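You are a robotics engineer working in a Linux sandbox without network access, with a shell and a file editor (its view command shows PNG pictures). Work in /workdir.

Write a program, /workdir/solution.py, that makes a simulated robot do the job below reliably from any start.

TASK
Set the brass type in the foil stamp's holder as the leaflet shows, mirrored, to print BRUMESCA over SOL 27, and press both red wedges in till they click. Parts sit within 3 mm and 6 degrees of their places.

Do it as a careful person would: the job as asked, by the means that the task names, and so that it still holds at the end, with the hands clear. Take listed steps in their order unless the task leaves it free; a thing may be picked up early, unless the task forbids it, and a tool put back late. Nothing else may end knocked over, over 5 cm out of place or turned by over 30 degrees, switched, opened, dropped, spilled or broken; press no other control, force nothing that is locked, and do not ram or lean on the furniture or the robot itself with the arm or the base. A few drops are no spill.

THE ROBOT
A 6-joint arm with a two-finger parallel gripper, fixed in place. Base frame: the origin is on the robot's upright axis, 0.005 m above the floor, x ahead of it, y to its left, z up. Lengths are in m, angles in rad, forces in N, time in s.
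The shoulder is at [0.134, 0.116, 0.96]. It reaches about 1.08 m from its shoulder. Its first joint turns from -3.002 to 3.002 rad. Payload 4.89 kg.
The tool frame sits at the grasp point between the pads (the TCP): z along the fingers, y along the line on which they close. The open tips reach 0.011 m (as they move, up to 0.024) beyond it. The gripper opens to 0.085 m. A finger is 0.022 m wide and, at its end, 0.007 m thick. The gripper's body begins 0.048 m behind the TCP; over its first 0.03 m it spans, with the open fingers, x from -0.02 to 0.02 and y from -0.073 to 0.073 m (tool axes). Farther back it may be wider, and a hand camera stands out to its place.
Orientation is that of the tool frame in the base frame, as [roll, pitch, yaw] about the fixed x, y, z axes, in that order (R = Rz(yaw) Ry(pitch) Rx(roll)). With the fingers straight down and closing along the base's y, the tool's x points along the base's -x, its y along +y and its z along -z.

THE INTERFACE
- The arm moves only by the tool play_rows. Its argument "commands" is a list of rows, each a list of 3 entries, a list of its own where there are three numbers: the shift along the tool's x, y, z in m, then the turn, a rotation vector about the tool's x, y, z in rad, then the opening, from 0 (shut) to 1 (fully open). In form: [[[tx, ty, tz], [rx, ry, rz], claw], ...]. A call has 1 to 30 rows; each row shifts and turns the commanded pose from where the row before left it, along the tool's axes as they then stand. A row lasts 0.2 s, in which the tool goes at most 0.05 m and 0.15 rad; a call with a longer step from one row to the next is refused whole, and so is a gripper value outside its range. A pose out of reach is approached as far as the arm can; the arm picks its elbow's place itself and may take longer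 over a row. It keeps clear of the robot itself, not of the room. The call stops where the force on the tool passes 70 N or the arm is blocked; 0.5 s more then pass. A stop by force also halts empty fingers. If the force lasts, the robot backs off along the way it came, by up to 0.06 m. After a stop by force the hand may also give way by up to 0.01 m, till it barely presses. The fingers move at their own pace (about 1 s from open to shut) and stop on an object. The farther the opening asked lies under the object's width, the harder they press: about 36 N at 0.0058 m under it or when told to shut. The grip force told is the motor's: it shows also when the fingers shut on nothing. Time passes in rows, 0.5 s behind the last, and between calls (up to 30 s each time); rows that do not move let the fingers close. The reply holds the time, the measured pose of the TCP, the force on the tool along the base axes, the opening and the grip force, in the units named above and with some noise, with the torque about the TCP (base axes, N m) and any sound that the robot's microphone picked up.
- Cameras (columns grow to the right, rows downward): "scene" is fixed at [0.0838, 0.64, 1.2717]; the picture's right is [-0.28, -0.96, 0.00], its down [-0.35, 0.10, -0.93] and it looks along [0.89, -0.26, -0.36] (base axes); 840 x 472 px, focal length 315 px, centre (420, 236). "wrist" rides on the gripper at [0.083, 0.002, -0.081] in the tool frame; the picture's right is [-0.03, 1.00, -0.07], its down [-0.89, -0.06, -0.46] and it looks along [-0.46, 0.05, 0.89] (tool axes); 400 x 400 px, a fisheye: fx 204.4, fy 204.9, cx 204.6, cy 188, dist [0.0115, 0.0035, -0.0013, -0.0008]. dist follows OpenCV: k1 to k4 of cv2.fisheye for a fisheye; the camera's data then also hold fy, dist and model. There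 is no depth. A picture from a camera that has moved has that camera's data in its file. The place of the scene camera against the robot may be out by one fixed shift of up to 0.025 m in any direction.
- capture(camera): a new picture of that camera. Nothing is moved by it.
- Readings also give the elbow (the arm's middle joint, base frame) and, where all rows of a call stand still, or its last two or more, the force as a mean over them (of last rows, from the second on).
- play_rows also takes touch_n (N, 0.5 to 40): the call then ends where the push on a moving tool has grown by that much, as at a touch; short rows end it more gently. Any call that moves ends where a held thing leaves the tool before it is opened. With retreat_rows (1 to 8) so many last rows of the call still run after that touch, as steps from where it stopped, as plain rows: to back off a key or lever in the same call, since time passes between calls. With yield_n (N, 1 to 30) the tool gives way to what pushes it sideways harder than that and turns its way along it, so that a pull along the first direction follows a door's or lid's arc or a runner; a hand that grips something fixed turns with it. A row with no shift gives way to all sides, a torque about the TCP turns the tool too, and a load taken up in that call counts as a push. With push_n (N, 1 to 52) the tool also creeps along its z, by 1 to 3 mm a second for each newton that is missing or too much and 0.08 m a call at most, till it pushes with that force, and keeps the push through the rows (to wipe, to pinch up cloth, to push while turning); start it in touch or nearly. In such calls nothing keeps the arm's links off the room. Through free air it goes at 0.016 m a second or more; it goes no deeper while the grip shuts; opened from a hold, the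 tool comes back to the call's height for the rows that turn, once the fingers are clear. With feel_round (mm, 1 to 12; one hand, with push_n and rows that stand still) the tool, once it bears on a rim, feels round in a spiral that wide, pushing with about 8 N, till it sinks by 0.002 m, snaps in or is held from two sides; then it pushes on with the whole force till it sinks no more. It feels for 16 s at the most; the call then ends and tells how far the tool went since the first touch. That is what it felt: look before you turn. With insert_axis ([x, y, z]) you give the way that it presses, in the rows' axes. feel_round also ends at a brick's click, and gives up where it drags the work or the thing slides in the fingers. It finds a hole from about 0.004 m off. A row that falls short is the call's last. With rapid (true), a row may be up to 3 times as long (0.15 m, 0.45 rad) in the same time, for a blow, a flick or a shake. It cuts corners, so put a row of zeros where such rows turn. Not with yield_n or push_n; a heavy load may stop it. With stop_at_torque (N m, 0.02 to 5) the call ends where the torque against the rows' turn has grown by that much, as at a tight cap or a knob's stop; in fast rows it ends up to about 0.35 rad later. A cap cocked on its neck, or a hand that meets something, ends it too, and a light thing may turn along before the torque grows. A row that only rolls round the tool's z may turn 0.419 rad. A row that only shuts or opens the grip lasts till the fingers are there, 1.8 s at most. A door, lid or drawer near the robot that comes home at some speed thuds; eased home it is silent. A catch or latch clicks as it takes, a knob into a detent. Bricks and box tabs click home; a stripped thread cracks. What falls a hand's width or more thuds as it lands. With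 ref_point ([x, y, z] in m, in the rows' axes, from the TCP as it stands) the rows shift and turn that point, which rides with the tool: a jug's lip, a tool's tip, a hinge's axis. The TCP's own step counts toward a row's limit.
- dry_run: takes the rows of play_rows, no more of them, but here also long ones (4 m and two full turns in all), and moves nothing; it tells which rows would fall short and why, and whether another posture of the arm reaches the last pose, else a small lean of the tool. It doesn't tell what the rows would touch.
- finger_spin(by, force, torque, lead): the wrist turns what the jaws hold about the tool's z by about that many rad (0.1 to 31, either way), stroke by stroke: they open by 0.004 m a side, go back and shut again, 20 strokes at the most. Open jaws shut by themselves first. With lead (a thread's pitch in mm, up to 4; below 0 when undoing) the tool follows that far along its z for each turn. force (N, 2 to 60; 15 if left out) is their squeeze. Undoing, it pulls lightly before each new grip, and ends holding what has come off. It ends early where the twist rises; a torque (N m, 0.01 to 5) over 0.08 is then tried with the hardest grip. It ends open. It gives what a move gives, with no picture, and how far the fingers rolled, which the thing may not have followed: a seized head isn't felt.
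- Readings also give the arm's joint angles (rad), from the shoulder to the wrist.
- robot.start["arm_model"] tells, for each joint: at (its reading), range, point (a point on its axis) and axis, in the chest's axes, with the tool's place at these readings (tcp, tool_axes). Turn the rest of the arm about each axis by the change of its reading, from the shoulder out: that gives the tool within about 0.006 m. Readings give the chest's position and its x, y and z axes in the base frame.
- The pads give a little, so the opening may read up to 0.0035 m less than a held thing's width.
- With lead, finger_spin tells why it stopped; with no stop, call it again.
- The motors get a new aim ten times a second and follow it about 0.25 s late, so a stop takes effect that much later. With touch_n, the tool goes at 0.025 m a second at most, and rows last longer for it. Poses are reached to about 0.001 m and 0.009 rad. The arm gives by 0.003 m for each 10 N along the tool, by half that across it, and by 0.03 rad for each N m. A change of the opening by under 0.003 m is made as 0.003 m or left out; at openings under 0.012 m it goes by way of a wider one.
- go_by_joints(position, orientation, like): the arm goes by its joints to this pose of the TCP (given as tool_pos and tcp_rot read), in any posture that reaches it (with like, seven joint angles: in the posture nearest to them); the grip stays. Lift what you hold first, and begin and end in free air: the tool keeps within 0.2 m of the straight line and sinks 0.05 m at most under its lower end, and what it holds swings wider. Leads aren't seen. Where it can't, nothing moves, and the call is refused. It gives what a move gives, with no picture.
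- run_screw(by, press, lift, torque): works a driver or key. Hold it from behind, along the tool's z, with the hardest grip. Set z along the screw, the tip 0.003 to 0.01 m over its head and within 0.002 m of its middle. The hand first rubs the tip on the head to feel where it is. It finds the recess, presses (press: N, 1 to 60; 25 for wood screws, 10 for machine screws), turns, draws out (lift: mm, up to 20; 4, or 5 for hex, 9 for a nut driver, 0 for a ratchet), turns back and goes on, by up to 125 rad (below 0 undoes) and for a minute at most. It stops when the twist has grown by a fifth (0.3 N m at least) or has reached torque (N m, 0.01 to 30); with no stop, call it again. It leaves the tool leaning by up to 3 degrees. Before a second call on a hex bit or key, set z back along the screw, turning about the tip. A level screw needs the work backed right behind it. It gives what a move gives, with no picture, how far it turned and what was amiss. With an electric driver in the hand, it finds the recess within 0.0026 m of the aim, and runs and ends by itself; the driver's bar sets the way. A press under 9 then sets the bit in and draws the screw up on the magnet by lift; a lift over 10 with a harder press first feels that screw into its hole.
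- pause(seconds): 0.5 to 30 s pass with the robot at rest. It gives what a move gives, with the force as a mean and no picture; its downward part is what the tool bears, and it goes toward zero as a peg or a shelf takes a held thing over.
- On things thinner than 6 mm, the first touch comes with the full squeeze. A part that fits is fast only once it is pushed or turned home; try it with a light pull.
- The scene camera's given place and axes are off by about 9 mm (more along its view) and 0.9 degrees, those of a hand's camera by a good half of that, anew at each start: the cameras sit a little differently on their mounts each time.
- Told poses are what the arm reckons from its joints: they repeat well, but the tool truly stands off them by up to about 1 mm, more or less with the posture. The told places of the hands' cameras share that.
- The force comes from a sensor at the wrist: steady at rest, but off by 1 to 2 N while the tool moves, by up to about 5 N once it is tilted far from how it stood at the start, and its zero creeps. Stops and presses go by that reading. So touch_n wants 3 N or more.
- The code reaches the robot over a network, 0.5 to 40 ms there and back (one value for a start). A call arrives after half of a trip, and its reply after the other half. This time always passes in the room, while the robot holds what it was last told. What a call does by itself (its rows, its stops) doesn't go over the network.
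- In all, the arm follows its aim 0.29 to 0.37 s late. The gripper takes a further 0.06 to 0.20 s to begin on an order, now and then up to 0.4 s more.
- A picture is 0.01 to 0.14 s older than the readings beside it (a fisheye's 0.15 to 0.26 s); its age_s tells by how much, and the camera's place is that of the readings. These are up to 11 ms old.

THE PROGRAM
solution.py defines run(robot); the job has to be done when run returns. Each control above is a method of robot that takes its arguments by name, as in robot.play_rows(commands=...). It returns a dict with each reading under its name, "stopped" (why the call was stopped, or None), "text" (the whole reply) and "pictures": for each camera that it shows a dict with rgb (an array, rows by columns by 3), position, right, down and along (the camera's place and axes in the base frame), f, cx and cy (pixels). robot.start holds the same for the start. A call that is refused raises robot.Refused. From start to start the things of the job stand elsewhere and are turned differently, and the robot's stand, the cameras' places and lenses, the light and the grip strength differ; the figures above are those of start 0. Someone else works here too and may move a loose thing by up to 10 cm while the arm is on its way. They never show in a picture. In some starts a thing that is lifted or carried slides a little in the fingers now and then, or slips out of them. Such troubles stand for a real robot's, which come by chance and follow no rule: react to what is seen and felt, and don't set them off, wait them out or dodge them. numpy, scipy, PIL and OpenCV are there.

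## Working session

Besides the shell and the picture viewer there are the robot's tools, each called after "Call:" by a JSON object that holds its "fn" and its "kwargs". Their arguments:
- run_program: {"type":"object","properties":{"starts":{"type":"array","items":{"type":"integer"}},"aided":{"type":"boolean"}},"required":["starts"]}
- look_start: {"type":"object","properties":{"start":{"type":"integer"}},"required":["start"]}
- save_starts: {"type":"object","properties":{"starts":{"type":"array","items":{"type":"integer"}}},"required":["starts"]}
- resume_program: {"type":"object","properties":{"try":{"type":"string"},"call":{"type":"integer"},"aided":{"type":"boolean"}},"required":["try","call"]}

Start 0 reads:
time_s: 0.0
tool_pos: [0.5408, -0.1476, 1.0191]
tcp_rot: [3.14, -0.002, -3.14]
force: [0.0, 0.0, 0.0]
moment: [0.0, 0.0, 0.0]
grip_width: 0.0853
grip_force: 0.0
joint angles: [-0.569, 0.03, 0.0, 1.861, 1.89, 1.571, -0.569]
elbow: [0.075, -0.001, 1.3847]
chest position: [-0.0, 0.0, 0.9598]
chest axes: [[1.0, 0.0005, 0.0], [-0.0005, 1.0, 0.0], [0.0, 0.0, 1.0]]
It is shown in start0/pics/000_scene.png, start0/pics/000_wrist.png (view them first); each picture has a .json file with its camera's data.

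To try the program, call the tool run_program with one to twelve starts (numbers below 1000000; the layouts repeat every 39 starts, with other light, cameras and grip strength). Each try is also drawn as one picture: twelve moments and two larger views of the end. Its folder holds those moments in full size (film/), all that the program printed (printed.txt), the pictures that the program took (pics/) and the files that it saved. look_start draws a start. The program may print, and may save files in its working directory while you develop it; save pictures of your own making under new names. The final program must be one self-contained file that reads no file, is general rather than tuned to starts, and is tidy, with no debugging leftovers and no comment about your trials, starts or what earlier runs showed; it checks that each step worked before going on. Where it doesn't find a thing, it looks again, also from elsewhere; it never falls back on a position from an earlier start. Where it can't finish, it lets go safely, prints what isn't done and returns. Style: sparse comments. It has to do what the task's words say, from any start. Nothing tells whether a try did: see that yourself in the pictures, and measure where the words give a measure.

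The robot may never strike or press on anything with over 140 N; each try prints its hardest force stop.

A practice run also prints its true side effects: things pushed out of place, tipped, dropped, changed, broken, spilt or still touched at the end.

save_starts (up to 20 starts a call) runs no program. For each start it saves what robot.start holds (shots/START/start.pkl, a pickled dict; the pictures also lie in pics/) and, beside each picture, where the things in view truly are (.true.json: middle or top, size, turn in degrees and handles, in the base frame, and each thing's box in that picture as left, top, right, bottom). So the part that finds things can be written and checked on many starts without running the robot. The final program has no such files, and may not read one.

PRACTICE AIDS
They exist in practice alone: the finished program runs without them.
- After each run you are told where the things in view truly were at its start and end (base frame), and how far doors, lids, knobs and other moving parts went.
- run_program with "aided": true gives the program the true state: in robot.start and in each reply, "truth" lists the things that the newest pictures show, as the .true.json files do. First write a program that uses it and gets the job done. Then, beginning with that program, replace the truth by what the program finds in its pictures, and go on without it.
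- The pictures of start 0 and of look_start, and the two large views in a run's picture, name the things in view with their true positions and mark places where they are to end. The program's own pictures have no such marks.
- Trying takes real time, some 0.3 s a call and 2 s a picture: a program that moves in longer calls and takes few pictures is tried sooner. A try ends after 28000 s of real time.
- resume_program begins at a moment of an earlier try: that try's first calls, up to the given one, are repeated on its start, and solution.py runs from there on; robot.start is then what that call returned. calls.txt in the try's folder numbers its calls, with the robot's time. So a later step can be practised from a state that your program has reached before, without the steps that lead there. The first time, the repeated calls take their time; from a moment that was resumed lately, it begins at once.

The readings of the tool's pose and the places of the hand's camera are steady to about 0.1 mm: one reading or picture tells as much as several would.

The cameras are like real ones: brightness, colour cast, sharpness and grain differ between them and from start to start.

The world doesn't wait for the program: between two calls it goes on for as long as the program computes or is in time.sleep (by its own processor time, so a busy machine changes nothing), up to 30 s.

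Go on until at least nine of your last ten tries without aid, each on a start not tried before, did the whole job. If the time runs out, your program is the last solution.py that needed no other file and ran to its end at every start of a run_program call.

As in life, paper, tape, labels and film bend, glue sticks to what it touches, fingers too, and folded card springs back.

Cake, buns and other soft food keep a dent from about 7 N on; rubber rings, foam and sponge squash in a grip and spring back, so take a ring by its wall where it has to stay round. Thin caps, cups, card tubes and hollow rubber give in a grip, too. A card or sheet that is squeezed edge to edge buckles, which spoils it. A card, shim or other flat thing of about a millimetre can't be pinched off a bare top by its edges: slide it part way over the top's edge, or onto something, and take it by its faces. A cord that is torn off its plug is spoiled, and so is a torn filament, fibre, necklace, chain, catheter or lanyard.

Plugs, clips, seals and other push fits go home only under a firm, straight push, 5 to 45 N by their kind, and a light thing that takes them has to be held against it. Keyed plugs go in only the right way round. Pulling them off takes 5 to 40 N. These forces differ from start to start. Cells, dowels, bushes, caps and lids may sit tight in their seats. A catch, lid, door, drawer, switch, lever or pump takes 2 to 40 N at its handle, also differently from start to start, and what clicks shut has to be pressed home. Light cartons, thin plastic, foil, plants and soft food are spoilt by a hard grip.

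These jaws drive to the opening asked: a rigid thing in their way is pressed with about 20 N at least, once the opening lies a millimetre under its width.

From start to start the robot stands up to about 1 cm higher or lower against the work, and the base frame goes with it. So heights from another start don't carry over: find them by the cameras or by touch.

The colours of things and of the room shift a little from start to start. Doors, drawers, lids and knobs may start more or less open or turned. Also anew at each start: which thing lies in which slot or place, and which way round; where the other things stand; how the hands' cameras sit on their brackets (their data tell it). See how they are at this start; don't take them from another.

View /workdir/start0/pics/000_scene.png

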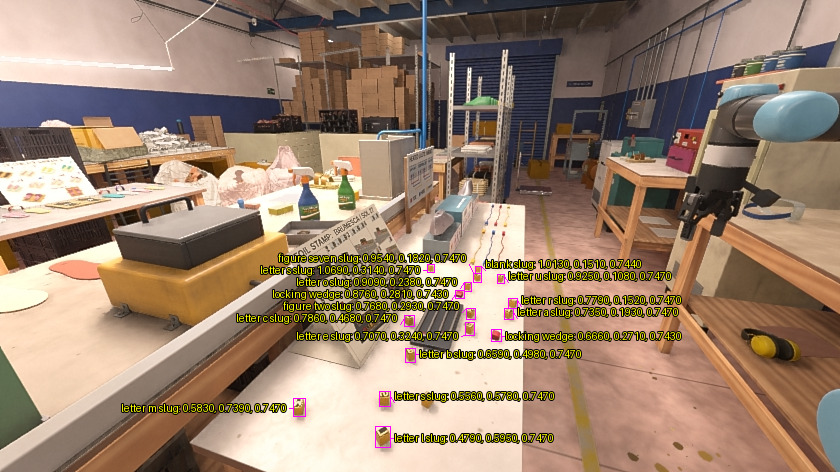

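View /workdir/start0/pics/000_wrist.png

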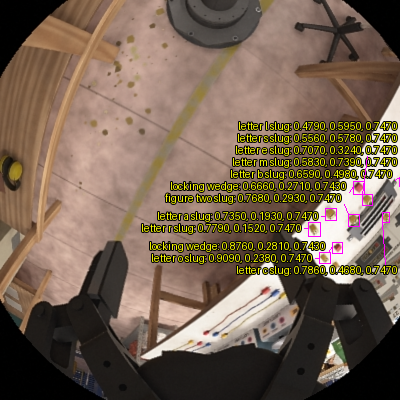

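```bash
cd /workdir; ls -laR . | head -50; cat start0/pics/*.json; nproc; free -g; python3 -c "import cv2, scipy, numpy, sys; print(cv2.__version__, scipy.__version__, numpy.__version__, sys.version)"; pip list 2>/dev/null
```

```text
.:
total 16
drwxr-xr-x  4 agent agent 4096 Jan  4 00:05 .
drwxr-xr-x 22 root  root  4096 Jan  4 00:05 ..
drwxr-xr-x  2 agent agent 4096 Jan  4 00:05 pics
drwxr-xr-x  3 agent agent 4096 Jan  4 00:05 start0

./pics:
total 8
drwxr-xr-x 2 agent agent 4096 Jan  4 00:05 .
drwxr-xr-x 4 agent agent 4096 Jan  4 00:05 ..

./start0:
total 12
drwxr-xr-x 3 agent agent 4096 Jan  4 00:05 .
drwxr-xr-x 4 agent agent 4096 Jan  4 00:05 ..
drwxr-xr-x 2 agent agent 4096 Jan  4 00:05 pics

./start0/pics:
total 864
drwxr-xr-x 2 agent agent   4096 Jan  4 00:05 .
drwxr-xr-x 3 agent agent   4096 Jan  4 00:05 ..
-rw-r--r-- 1 agent agent    196 Jan  1  1970 000_scene.json
-rw-r--r-- 1 agent agent 626040 Jan  1  1970 000_scene.png
-rw-r--r-- 1 agent agent    275 Jan  1  1970 000_wrist.json
-rw-r--r-- 1 agent agent 238448 Jan  1  1970 000_wrist.png
{"position": [0.0838, 0.64, 1.2717], "right": [-0.2833, -0.959, 0.0], "down": [-0.3466, 0.1024, -0.9324], "along": [0.8942, -0.2641, -0.3614], "f": 314.6, "cx": 420.0, "cy": 236.0, "age_s": 0.023}{"position": [0.4586, -0.1462, 1.1001], "right": [0.028, 0.9967, 0.0763], "down": [0.8876, -0.0599, 0.4567], "along": [0.4598, 0.0549, -0.8863], "f": 204.4, "cx": 204.6, "cy": 188.0, "fy": 204.9, "dist": [0.0115, 0.0035, -0.0013, -0.0008], "model": "fisheye", "age_s": 0.168}2
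               total        used        free      shared  buff/cache   available
Mem:               3           0           3           0           0           3
Swap:              0           0           0
4.12.0 1.16.1 2.3.5 3.13.15 (main, Aug  5 2026, 12:25:43) [GCC 15.3.0]
```

Call:
{"fn": "save_starts", "kwargs": {"starts": [0,1,2,3,4,5,6,7,8,9,10,11,12,13,14,15,16,17,18,19]}}

```text
shots/0: start.pkl, pics/000_scene.true.json, pics/000_wrist.true.json
shots/1: start.pkl, pics/000_scene.true.json, pics/000_wrist.true.json
shots/2: start.pkl, pics/000_scene.true.json, pics/000_wrist.true.json
shots/3: start.pkl, pics/000_scene.true.json, pics/000_wrist.true.json
shots/4: start.pkl, pics/000_scene.true.json, pics/000_wrist.true.json
shots/5: start.pkl, pics/000_scene.true.json, pics/000_wrist.true.json
shots/6: start.pkl, pics/000_scene.true.json, pics/000_wrist.true.json
shots/7: start.pkl, pics/000_scene.true.json, pics/000_wrist.true.json
shots/8: start.pkl, pics/000_scene.true.json, pics/000_wrist.true.json
shots/9: start.pkl, pics/000_scene.true.json, pics/000_wrist.true.json
shots/10: start.pkl, pics/000_scene.true.json, pics/000_wrist.true.json
shots/11: start.pkl, pics/000_scene.true.json, pics/000_wrist.true.json
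shots/12: start.pkl, pics/000_scene.true.json, pics/000_wrist.true.json
shots/13: start.pkl, pics/000_scene.true.json, pics/000_wrist.true.json
shots/14: start.pkl, pics/000_scene.true.json, pics/000_wrist.true.json
shots/15: start.pkl, pics/000_scene.true.json, pics/000_wrist.true.json
shots/16: start.pkl, pics/000_scene.true.json, pics/000_wrist.true.json
shots/17: start.pkl, pics/000_scene.true.json, pics/000_wrist.true.json
shots/18: start.pkl, pics/000_scene.true.json, pics/000_wrist.true.json
shots/19: start.pkl, pics/000_scene.true.json, pics/000_wrist.true.json
```

```bash
cd /workdir; ls -R shots | head -40; cat shots/0/pics/*scene*.true.json
```

```text
shots:
0
1
10
11
12
13
14
15
16
17
18
19
2
3
4
5
6
7
8
9

shots/0:
pics
start.pkl

shots/0/pics:
000_scene.json
000_scene.png
000_scene.true.json
000_wrist.json
000_wrist.png
000_wrist.true.json

shots/1:
pics
start.pkl

shots/1/pics:
000_scene.json
{"time_s": 0.0, "things": [{"name": "letter b slug", "centre": [0.659, 0.498, 0.747], "size": [0.016, 0.02, 0.024], "yaw": -79.0, "tilt": 0, "foot_top_z": [0.735, 0.759], "box": [405, 348, 415, 362]}, {"name": "letter r slug", "centre": [0.779, 0.152, 0.747], "size": [0.016, 0.02, 0.024], "yaw": 126.0, "tilt": 0, "foot_top_z": [0.735, 0.759], "box": [508, 298, 517, 308]}, {"name": "letter u slug", "centre": [0.925, 0.108, 0.747], "size": [0.016, 0.02, 0.024], "yaw": 38.0, "tilt": 0, "foot_top_z": [0.735, 0.759], "box": [497, 274, 504, 283]}, {"name": "letter m slug", "centre": [0.583, 0.739, 0.747], "size": [0.016, 0.02, 0.024], "yaw": 81.0, "tilt": 0, "foot_top_z": [0.735, 0.759], "box": [293, 398, 305, 416]}, {"name": "letter e slug", "centre": [0.707, 0.324, 0.747], "size": [0.016, 0.02, 0.024], "yaw": -140.0, "tilt": 0, "foot_top_z": [0.735, 0.759], "box": [465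, 322, 474, 335]}, {"name": "letter s slug", "centre": [0.556, 0.578, 0.747], "size": [0.016, 0.02, 0.024], "yaw": 165.0, "tilt": 0, "foot_top_z": [0.735, 0.759], "box": [379, 391, 390, 406]}, {"name": "letter c slug", "centre": [0.786, 0.468, 0.747], "size": [0.016, 0.02, 0.024], "yaw": 113.0, "tilt": 0, "foot_top_z": [0.735, 0.759], "box": [404, 315, 414, 326]}, {"name": "letter a slug", "centre": [0.735, 0.193, 0.747], "size": [0.016, 0.02, 0.024], "yaw": -157.0, "tilt": 0, "foot_top_z": [0.735, 0.759], "box": [504, 308, 513, 319]}, {"name": "letter s slug", "centre": [1.069, 0.314, 0.747], "size": [0.016, 0.02, 0.024], "yaw": 113.0, "tilt": 0, "foot_top_z": [0.735, 0.759], "box": [427, 264, 434, 272]}, {"name": "letter o slug", "centre": [0.909, 0.238, 0.747], "size": [0.016, 0.02, 0.024], "yaw": 138.0, "tilt": 0, "foot_top_z": [0.735, 0.759], "box": [464, 282, 471, 291]}, {"name": "letter l slug", "centre": [0.479, 0.595, 0.747], "size": [0.016, 0.02, 0.024], "yaw": -162.0, "tilt": 0, "foot_top_z": [0.735, 0.759], "box": [375, 426, 390, 447]}, {"name": "blank slug", "centre": [1.013, 0.151, 0.744], "size": [0.016, 0.02, 0.018], "yaw": -25.0, "tilt": 0, "foot_top_z": [0.735, 0.753], "box": [475, 266, 481, 273]}, {"name": "figure two slug", "centre": [0.768, 0.293, 0.747], "size": [0.016, 0.02, 0.024], "yaw": -144.0, "tilt": 0, "foot_top_z": [0.735, 0.759], "box": [466, 308, 475, 319]}, {"name": "figure seven slug", "centre": [0.954, 0.182, 0.747], "size": [0.016, 0.02, 0.024], "yaw": 100.0, "tilt": 0, "foot_top_z": [0.735, 0.759], "box": [473, 273, 481, 282]}, {"name": "locking wedge", "centre": [0.666, 0.271, 0.743], "size": [0.016, 0.02, 0.021], "yaw": -130.0, "tilt": 84, "foot_top_z": [0.734, 0.752], "box": [491, 329, 501, 341]}, {"name": "locking wedge", "centre":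 [0.876, 0.281, 0.743], "size": [0.016, 0.02, 0.021], "yaw": 133.0, "tilt": 84, "foot_top_z": [0.734, 0.752], "box": [455, 290, 464, 298]}]}
```

```bash
cd /workdir; cat > /tmp/a.py <<'E'
import pickle, json, numpy as np, cv2
s=pickle.load(open('shots/0/start.pkl','rb'))
for k,v in s.items():
    if k=='pictures':
        for c,p in v.items(): print(c,{a:(b if a!='rgb' else b.shape) for a,b in p.items()})
    else: print(k,':',v)
for i in range(20):
    s=pickle.load(open(f'shots/{i}/start.pkl','rb'))
    t=json.load(open(f'shots/{i}/pics/000_scene.true.json'))['things']
    c=np.array([x['centre'] for x in t])
    print(i,len(t),s['tool_pos'],s['tcp_rot'],c.min(0),c.max(0),s['pictures']['scene']['position'],s['pictures']['scene']['along'], [x['tilt'] for x in t])
E
python3 /tmp/a.py; cat shots/0/pics/000_wrist.true.json
```

```text
stopped : None
text : time_s: 0.0
tool_pos: [0.5408, -0.1476, 1.0191]
tcp_rot: [3.14, -0.002, -3.14]
force: [0.0, 0.0, 0.0]
moment: [0.0, 0.0, 0.0]
grip_width: 0.0853
grip_force: 0.0
joint angles: [-0.569, 0.03, 0.0, 1.861, 1.89, 1.571, -0.569]
elbow: [0.075, -0.001, 1.3847]
chest position: [-0.0, 0.0, 0.9598]
chest axes: [[1.0, 0.0005, 0.0], [-0.0005, 1.0, 0.0], [0.0, 0.0, 1.0]]
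time_s : 0.0
tool_pos : [0.5408, -0.1476, 1.0191]
tcp_rot : [3.14, -0.002, -3.14]
force : [0.0, 0.0, 0.0]
moment : [0.0, 0.0, 0.0]
grip_width : 0.0853
grip_force : 0.0
joint angles : [-0.569, 0.03, 0.0, 1.861, 1.89, 1.571, -0.569]
elbow : [0.075, -0.001, 1.3847]
chest position : [-0.0, 0.0, 0.9598]
chest axes : [[1.0, 0.0005, 0.0], [-0.0005, 1.0, 0.0], [0.0, 0.0, 1.0]]
scene {'position': array([0.0838, 0.64  , 1.2717]), 'right': array([-0.2833, -0.959 ,  0.    ]), 'down': array([-0.3466,  0.1024, -0.9324]), 'along': array([ 0.8942, -0.2641, -0.3614]), 'f': 314.6, 'cx': 420.0, 'cy': 236.0, 'age_s': 0.023, 'rgb': (472, 840, 3)}
wrist {'position': array([ 0.4586, -0.1462,  1.1001]), 'right': array([0.028 , 0.9967, 0.0763]), 'down': array([ 0.8876, -0.0599,  0.4567]), 'along': array([ 0.4598,  0.0549, -0.8863]), 'f': 204.4, 'cx': 204.6, 'cy': 188.0, 'fy': 204.9, 'dist': array([ 0.0115,  0.0035, -0.0013, -0.0008]), 'model': 'fisheye', 'age_s': 0.168, 'rgb': (400, 400, 3)}
arm_model : {'at': [-0.56828, 0.03054, 0.0, 1.86087, 1.88949, 1.5708, -0.5695], 'range': [[-2.96706, 2.96706], [-1.65806, 1.95477], [0.0, 0.0], [0.03491, 2.86234], [-1.15192, 4.76475], [-2.96706, 2.96706], [-3.05433, 3.05433]], 'point': [[0.06, 0.0, 0.0], [0.1343, 0.1163, 0.0], [0.1343, 0.1163, 0.0], [0.0747, -0.0011, 0.4248], [0.3882, -0.2013, 0.3013], [0.4566, -0.0942, 0.3013], [0.5407, -0.1479, 0.2011]], 'axis': [[0.0, 0.0, 1.0], [0.5381, 0.8429, 0.0], [0.0, 0.0, 0.0], [0.5381, 0.8429, 0.0], [-0.5381, -0.8429, 0.0], [-0.8429, 0.5381, 0.0018], [-0.0015, 0.0009, -1.0]], 'slides': [False, False, False, False, False, False, False], 'tcp': [0.5405, -0.1478, 0.0591], 'tool_axes': [[-1.0, -0.0013, 0.0015], [-0.0013, 1.0, 0.0009], [-0.0015, 0.0009, -1.0]]}
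0 16 [0.5408, -0.1476, 1.0191] [3.14, -0.002, -3.14] [0.479 0.108 0.743] [1.069 0.739 0.747] [0.0838 0.64   1.2717] [ 0.8942 -0.2641 -0.3614] [0, 0, 0, 0, 0, 0, 0, 0, 0, 0, 0, 0, 0, 0, 84, 84]
1 16 [0.3877, 0.2176, 1.0385] [3.141, 0.0, -3.138] [0.076 0.446 0.757] [0.789 0.803 0.761] [0.2312 0.5034 1.4232] [ 0.2968  0.0897 -0.9507] [0, 0, 0, 0, 0, 0, 0, 0, 0, 0, 0, 0, 0, 0, 84, 84]
2 16 [0.3692, 0.4603, 1.0418] [-3.14, 0.0, -3.138] [0.137 0.378 0.741] [0.813 0.639 0.745] [0.2183 0.6274 1.2531] [-0.0439 -0.5966 -0.8013] [0, 0, 0, 0, 0, 0, 0, 0, 0, 0, 0, 0, 0, 0, 84, 84]
3 16 [0.2309, 0.4416, 1.0318] [-3.142, 0.0, 3.141] [0.081 0.503 0.752] [0.764 0.737 0.756] [ 0.243  -0.6264  1.2752] [ 0.6071  0.625  -0.4907] [0, 0, 0, 0, 0, 0, 0, 0, 0, 0, 0, 0, 0, 0, 84, 84]
4 16 [0.5627, -0.0454, 1.0339] [3.141, 0.0, 3.141] [ 0.31  -0.147  0.757] [0.906 0.482 0.761] [ 0.3904 -0.6214  1.2761] [-0.2527  0.7568 -0.6028] [0, 0, 0, 0, 0, 0, 0, 0, 0, 0, 0, 0, 0, 0, 84, 84]
5 16 [0.0404, 0.6229, 1.0798] [-3.142, 0.0, 3.142] [0.155 0.388 0.754] [0.728 0.702 0.757] [ 0.1995 -0.6204  1.2843] [-0.5433  0.7835 -0.3016] [0, 0, 0, 0, 0, 0, 0, 0, 0, 0, 0, 0, 0, 0, 84, 84]
6 16 [0.4736, -0.2755, 1.0314] [-3.142, 0.0, 3.141] [ 0.559 -0.755  0.756] [0.868 0.007 0.76 ] [ 0.0745 -0.4999  1.2698] [ 0.6467  0.0039 -0.7627] [0, 0, 0, 0, 0, 0, 0, 0, 0, 0, 0, 0, 0, 0, 84, 84]
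7 16 [0.3419, 0.3922, 1.0324] [-3.14, 0.002, -3.14] [0.475 0.115 0.741] [0.933 0.541 0.745] [ 0.2217 -0.4628  1.277 ] [ 0.0469  0.9844 -0.1696] [0, 0, 0, 0, 0, 0, 0, 0, 0, 0, 0, 0, 0, 0, 84, 84]
8 16 [0.4066, 0.366, 1.0818] [3.141, 0.0, 3.142] [-0.014  0.6    0.752] [0.55  0.856 0.756] [0.0666 0.4971 1.4204] [ 0.4403 -0.0765 -0.8946] [0, 0, 0, 0, 0, 0, 0, 0, 0, 0, 0, 0, 0, 0, 84, 84]
9 16 [0.3196, 0.3999, 1.0136] [3.141, 0.0, -3.14] [0.111 0.386 0.746] [0.796 0.732 0.75 ] [0.2335 0.6486 1.4126] [ 0.3556 -0.0363 -0.9339] [0, 0, 0, 0, 0, 0, 0, 0, 0, 0, 0, 0, 0, 0, 84, 0]
10 14 [-0.1996, 0.5243, 1.054] [3.14, 0.0, 3.141] [-0.029  0.596  0.753] [0.546 0.847 0.757] [ 0.3848 -0.4754  1.4308] [-0.4027  0.6494 -0.6451] [0, 0, 0, 0, 0, 0, 0, 0, 0, 0, 0, 0, 84, 0]
11 16 [0.3534, 0.358, 1.0011] [-3.14, 0.0, 3.14] [-0.067  0.494  0.739] [0.628 0.745 0.743] [0.3933 0.5094 1.2448] [-0.176   0.2483 -0.9526] [0, 0, 0, 0, 0, 0, 0, 0, 0, 0, 0, 0, 0, 0, 84, 84]
12 16 [0.4702, 0.2817, 1.0445] [-3.14, 0.0, -3.142] [0.119 0.461 0.746] [0.679 0.747 0.75 ] [ 0.4188 -0.481   1.4216] [ 0.4993  0.5043 -0.7045] [0, 0, 0, 0, 0, 0, 0, 0, 0, 0, 0, 0, 0, 0, 84, 84]
13 16 [-0.0338, 0.5268, 1.0032] [-3.141, 0.0, -3.14] [0.075 0.463 0.739] [0.66  0.796 0.743] [ 0.4169 -0.4668  1.2749] [ 0.4468  0.8787 -0.1678] [0, 0, 0, 0, 0, 0, 0, 0, 0, 0, 0, 0, 0, 0, 84, 84]
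14 16 [0.4711, 0.2614, 1.0842] [-3.141, 0.002, -3.142] [ 0.505 -0.561  0.743] [0.816 0.121 0.747] [ 0.0806 -0.6368  1.2677] [ 0.8121  0.3486 -0.468 ] [0, 0, 0, 0, 0, 0, 0, 0, 0, 0, 0, 0, 0, 0, 84, 84]
15 16 [0.0879, 0.4806, 0.9972] [-3.142, 0.0, 3.141] [0.042 0.365 0.749] [0.763 0.682 0.752] [ 0.4128 -0.4745  1.4259] [ 0.3405  0.6752 -0.6543] [0, 0, 0, 0, 0, 0, 0, 0, 0, 0, 0, 0, 0, 0, 84, 84]
16 16 [0.5575, 0.0587, 1.0421] [-3.141, 0.0, -3.142] [0.197 0.377 0.752] [0.781 0.672 0.756] [0.2306 0.4853 1.4212] [ 0.2814 -0.3878 -0.8777] [0, 0, 0, 0, 0, 0, 0, 0, 0, 0, 0, 0, 0, 0, 84, 84]
17 16 [0.4443, -0.3551, 0.9821] [-3.141, 0.0, 3.141] [ 0.566 -0.7    0.74 ] [ 0.875 -0.067  0.744] [ 0.4127 -0.6427  1.4069] [ 0.3366  0.192  -0.9219] [0, 0, 0, 0, 0, 0, 0, 0, 0, 0, 0, 0, 0, 0, 84, 84]
18 16 [0.0008, 0.5275, 1.0017] [-3.142, 0.0, -3.142] [0.01  0.493 0.748] [0.756 0.819 0.752] [0.2255 0.6435 1.4132] [ 0.146  -0.1704 -0.9745] [0, 0, 0, 0, 0, 0, 0, 0, 0, 0, 0, 0, 0, 0, 84, 84]
19 16 [0.6325, 0.0509, 1.0637] [-3.142, 0.002, -3.14] [0.209 0.155 0.743] [0.821 0.566 0.747] [0.4005 0.6246 1.2569] [ 0.012  -0.6715 -0.741 ] [0, 0, 0, 0, 0, 0, 0, 0, 0, 0, 0, 0, 0, 0, 84, 84]
{"time_s": 0.0, "things": [{"name": "letter b slug", "centre": [0.659, 0.498, 0.747], "size": [0.016, 0.02, 0.024], "yaw": -79.0, "tilt": 0, "foot_top_z": [0.735, 0.759], "box": [399, 177, 407, 186]}, {"name": "letter r slug", "centre": [0.779, 0.152, 0.747], "size": [0.016, 0.02, 0.024], "yaw": 126.0, "tilt": 0, "foot_top_z": [0.735, 0.759], "box": [308, 222, 320, 236]}, {"name": "letter u slug", "centre": [0.925, 0.108, 0.747], "size": [0.016, 0.02, 0.024], "yaw": 38.0, "tilt": 0, "foot_top_z": [0.735, 0.759]}, {"name": "letter m slug", "centre": [0.583, 0.739, 0.747], "size": [0.016, 0.02, 0.024], "yaw": 81.0, "tilt":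 0, "foot_top_z": [0.735, 0.759], "box": [433, 157, 439, 165]}, {"name": "letter e slug", "centre": [0.707, 0.324, 0.747], "size": [0.016, 0.02, 0.024], "yaw": -140.0, "tilt": 0, "foot_top_z": [0.735, 0.759], "box": [362, 194, 372, 205]}, {"name": "letter s slug", "centre": [0.556, 0.578, 0.747], "size": [0.016, 0.02, 0.024], "yaw": 165.0, "tilt": 0, "foot_top_z": [0.735, 0.759], "box": [418, 147, 427, 157]}, {"name": "letter c slug", "centre": [0.786, 0.468, 0.747], "size": [0.016, 0.02, 0.024], "yaw": 113.0, "tilt": 0, "foot_top_z": [0.735, 0.759], "box": [382, 212, 389, 222]}, {"name": "letter a slug", "centre": [0.735, 0.193, 0.747], "size": [0.016, 0.02, 0.024], "yaw": -157.0, "tilt": 0, "foot_top_z": [0.735, 0.759], "box": [325, 208, 336, 220]}, {"name": "letter s slug", "centre": [1.069, 0.314, 0.747], "size": [0.016, 0.02, 0.024], "yaw": 113.0, "tilt": 0, "foot_top_z": [0.735, 0.759]}, {"name": "letter o slug", "centre": [0.909, 0.238, 0.747], "size": [0.016, 0.02, 0.024], "yaw": 138.0, "tilt": 0, "foot_top_z": [0.735, 0.759], "box": [319, 252, 330, 263]}, {"name": "letter l slug", "centre": [0.479, 0.595, 0.747], "size": [0.016, 0.02, 0.024], "yaw": -162.0, "tilt": 0, "foot_top_z": [0.735, 0.759], "box": [425, 124, 434, 135]}, {"name": "blank slug", "centre": [1.013, 0.151, 0.744], "size": [0.016, 0.02, 0.018], "yaw": -25.0, "tilt": 0, "foot_top_z": [0.735, 0.753]}, {"name": "figure two slug", "centre": [0.768, 0.293, 0.747], "size": [0.016, 0.02, 0.024], "yaw": -144.0, "tilt": 0, "foot_top_z": [0.735, 0.759], "box": [348, 214, 359, 226]}, {"name": "figure seven slug", "centre": [0.954, 0.182, 0.747], "size": [0.016, 0.02, 0.024], "yaw": 100.0, "tilt": 0, "foot_top_z": [0.735, 0.759]}, {"name": "locking wedge", "centre": [0.666, 0.271, 0.743], "size": [0.016, 0.02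, 0.021], "yaw": -130.0, "tilt": 84, "foot_top_z": [0.734, 0.752], "box": [353, 181, 364, 194]}, {"name": "locking wedge", "centre": [0.876, 0.281, 0.743], "size": [0.016, 0.02, 0.021], "yaw": 133.0, "tilt": 84, "foot_top_z": [0.734, 0.752], "box": [332, 242, 342, 253]}]}
```

```bash
cd /workdir; mkdir -p view; cat > /tmp/b.py <<'E'
import pickle, json, numpy as np, cv2
ims=[cv2.imread(f'shots/{i}/pics/000_scene.png') for i in range(20)]
cv2.imwrite('view/m0.png',np.vstack([np.hstack(ims[i:i+2]) for i in range(0,6,2)]))
im=ims[0][180:470,250:560]
cv2.imwrite('view/z0.png',cv2.resize(im,None,fx=4,fy=4,interpolation=cv2.INTER_CUBIC))
E
python3 /tmp/b.py
```

```text
(no output)
```

View /workdir/view/m0.png

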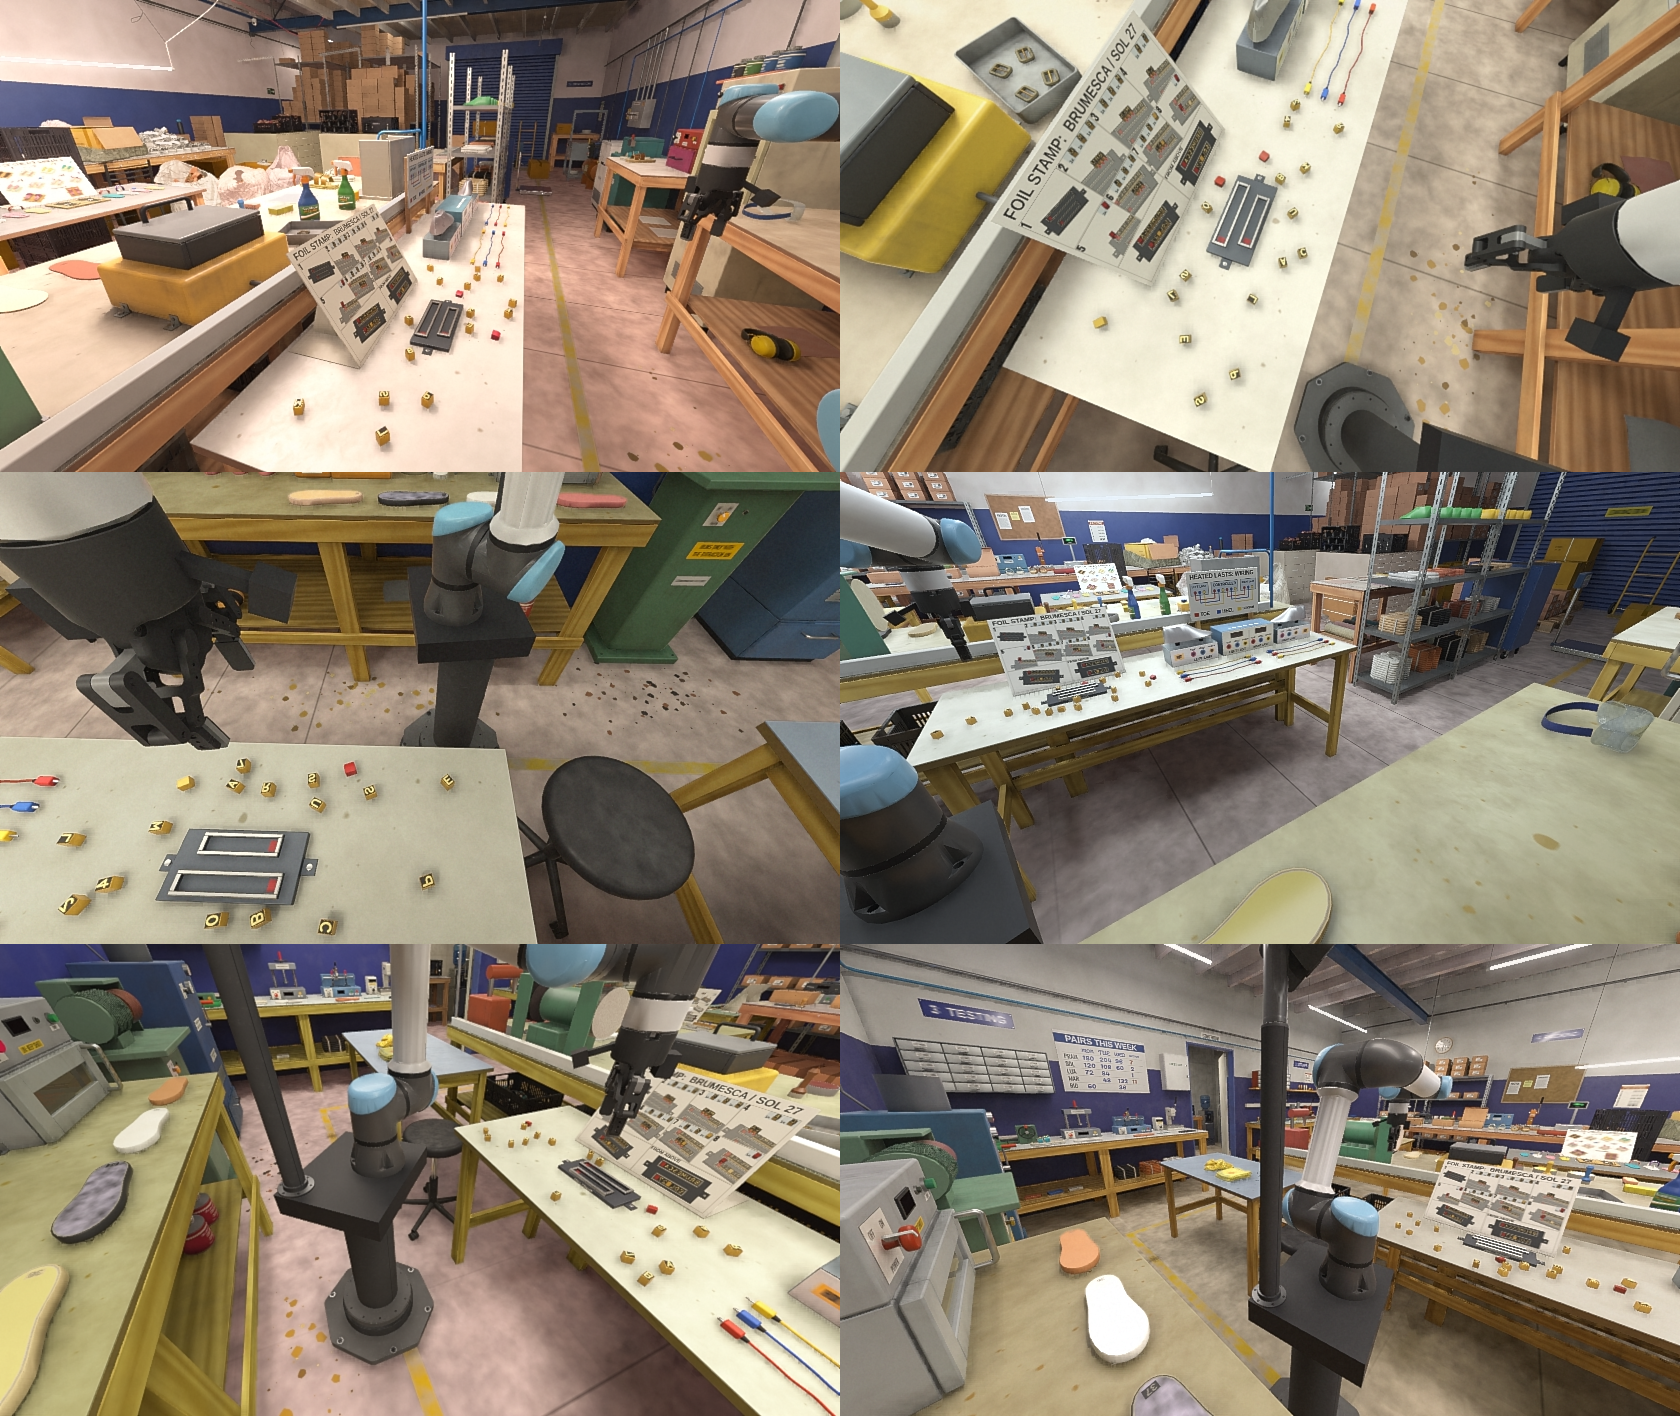

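View /workdir/view/z0.png

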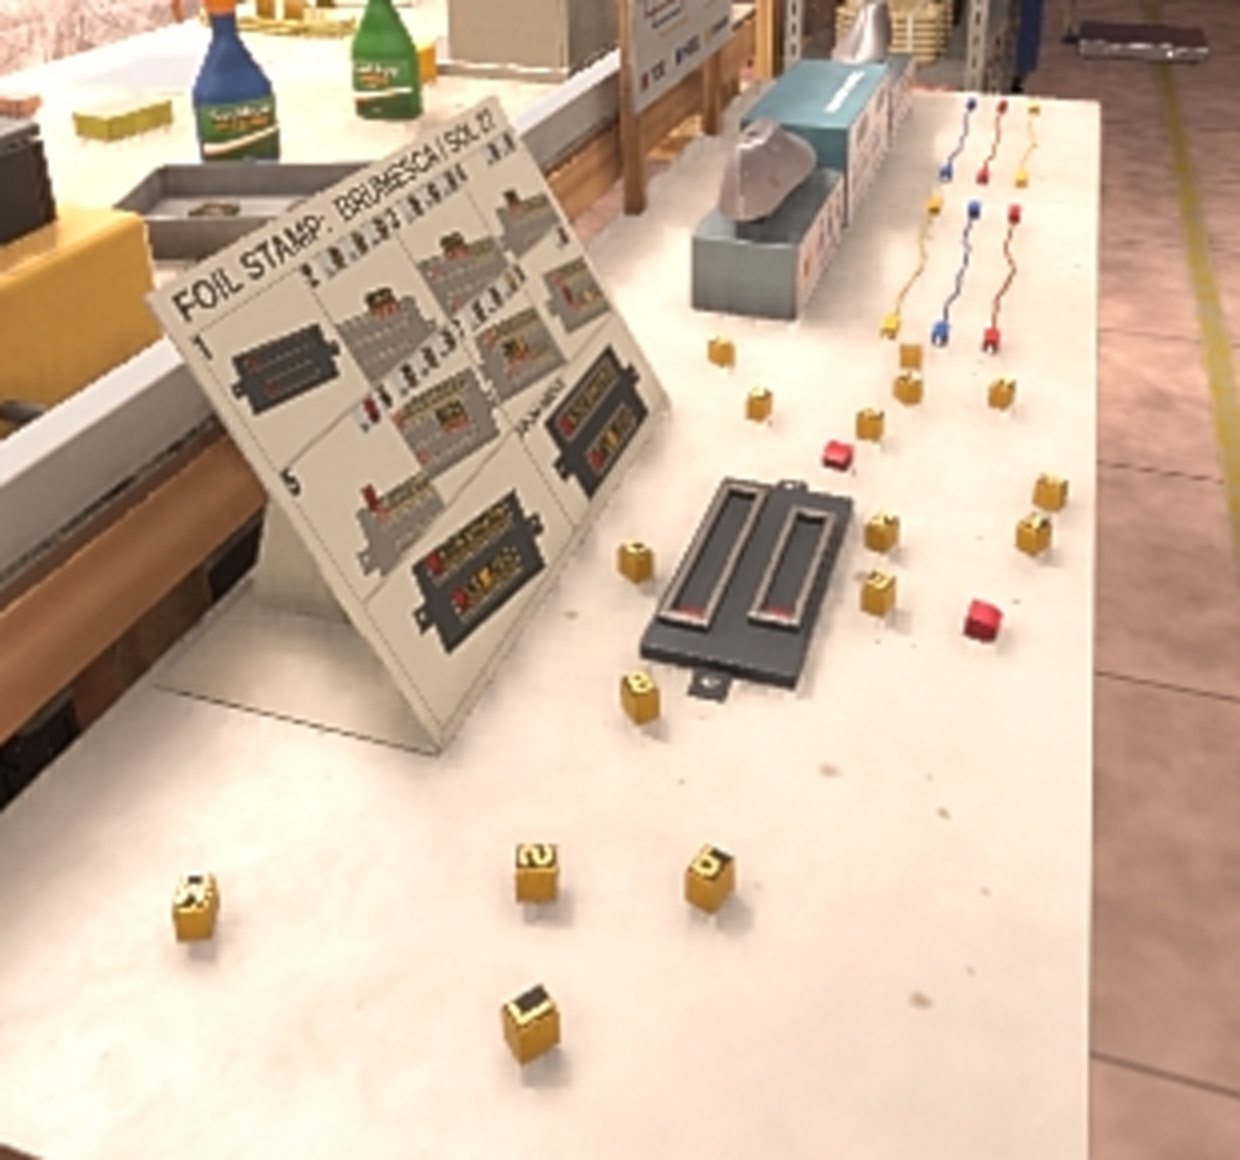

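Call:
{"fn": "look_start", "kwargs": {"start": 11}}

```text
time_s: 0.0
tool_pos: [0.3534, 0.358, 1.0011]
tcp_rot: [-3.14, 0.0, 3.14]
force: [0.0, 0.0, 0.0]
moment: [0.0, 0.0, 0.0]
grip_width: 0.0852
grip_force: 0.1
joint angles: [0.592, -0.052, 0.0, 1.991, 1.937, 1.571, 0.592]
elbow: [0.0371, -0.007, 1.3839]
chest position: [0.0002, 0.0002, 0.9602]
chest axes: [[1.0, -0.0003, 0.0], [0.0003, 1.0, 0.0], [0.0, 0.0, 1.0]]
pictures: runs/002_start11/pics/000_scene.png, runs/002_start11/pics/000_wrist.png
```

Call:
{"fn": "save_starts", "kwargs": {"starts": [20,21,22,23,24,25,26,27,28,29,30,31,32,33,34,35,36,37,38]}}

```text
shots/20: start.pkl, pics/000_scene.true.json, pics/000_wrist.true.json
shots/21: start.pkl, pics/000_scene.true.json, pics/000_wrist.true.json
shots/22: start.pkl, pics/000_scene.true.json, pics/000_wrist.true.json
shots/23: start.pkl, pics/000_scene.true.json, pics/000_wrist.true.json
shots/24: start.pkl, pics/000_scene.true.json, pics/000_wrist.true.json
shots/25: start.pkl, pics/000_scene.true.json, pics/000_wrist.true.json
shots/26: start.pkl, pics/000_scene.true.json, pics/000_wrist.true.json
shots/27: start.pkl, pics/000_scene.true.json, pics/000_wrist.true.json
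shots/28: start.pkl, pics/000_scene.true.json, pics/000_wrist.true.json
shots/29: start.pkl, pics/000_scene.true.json, pics/000_wrist.true.json
shots/30: start.pkl, pics/000_scene.true.json, pics/000_wrist.true.json
shots/31: start.pkl, pics/000_scene.true.json, pics/000_wrist.true.json
shots/32: start.pkl, pics/000_scene.true.json, pics/000_wrist.true.json
shots/33: start.pkl, pics/000_scene.true.json, pics/000_wrist.true.json
shots/34: start.pkl, pics/000_scene.true.json, pics/000_wrist.true.json
shots/35: start.pkl, pics/000_scene.true.json, pics/000_wrist.true.json
shots/36: start.pkl, pics/000_scene.true.json, pics/000_wrist.true.json
shots/37: start.pkl, pics/000_scene.true.json, pics/000_wrist.true.json
shots/38: start.pkl, pics/000_scene.true.json, pics/000_wrist.true.json
```

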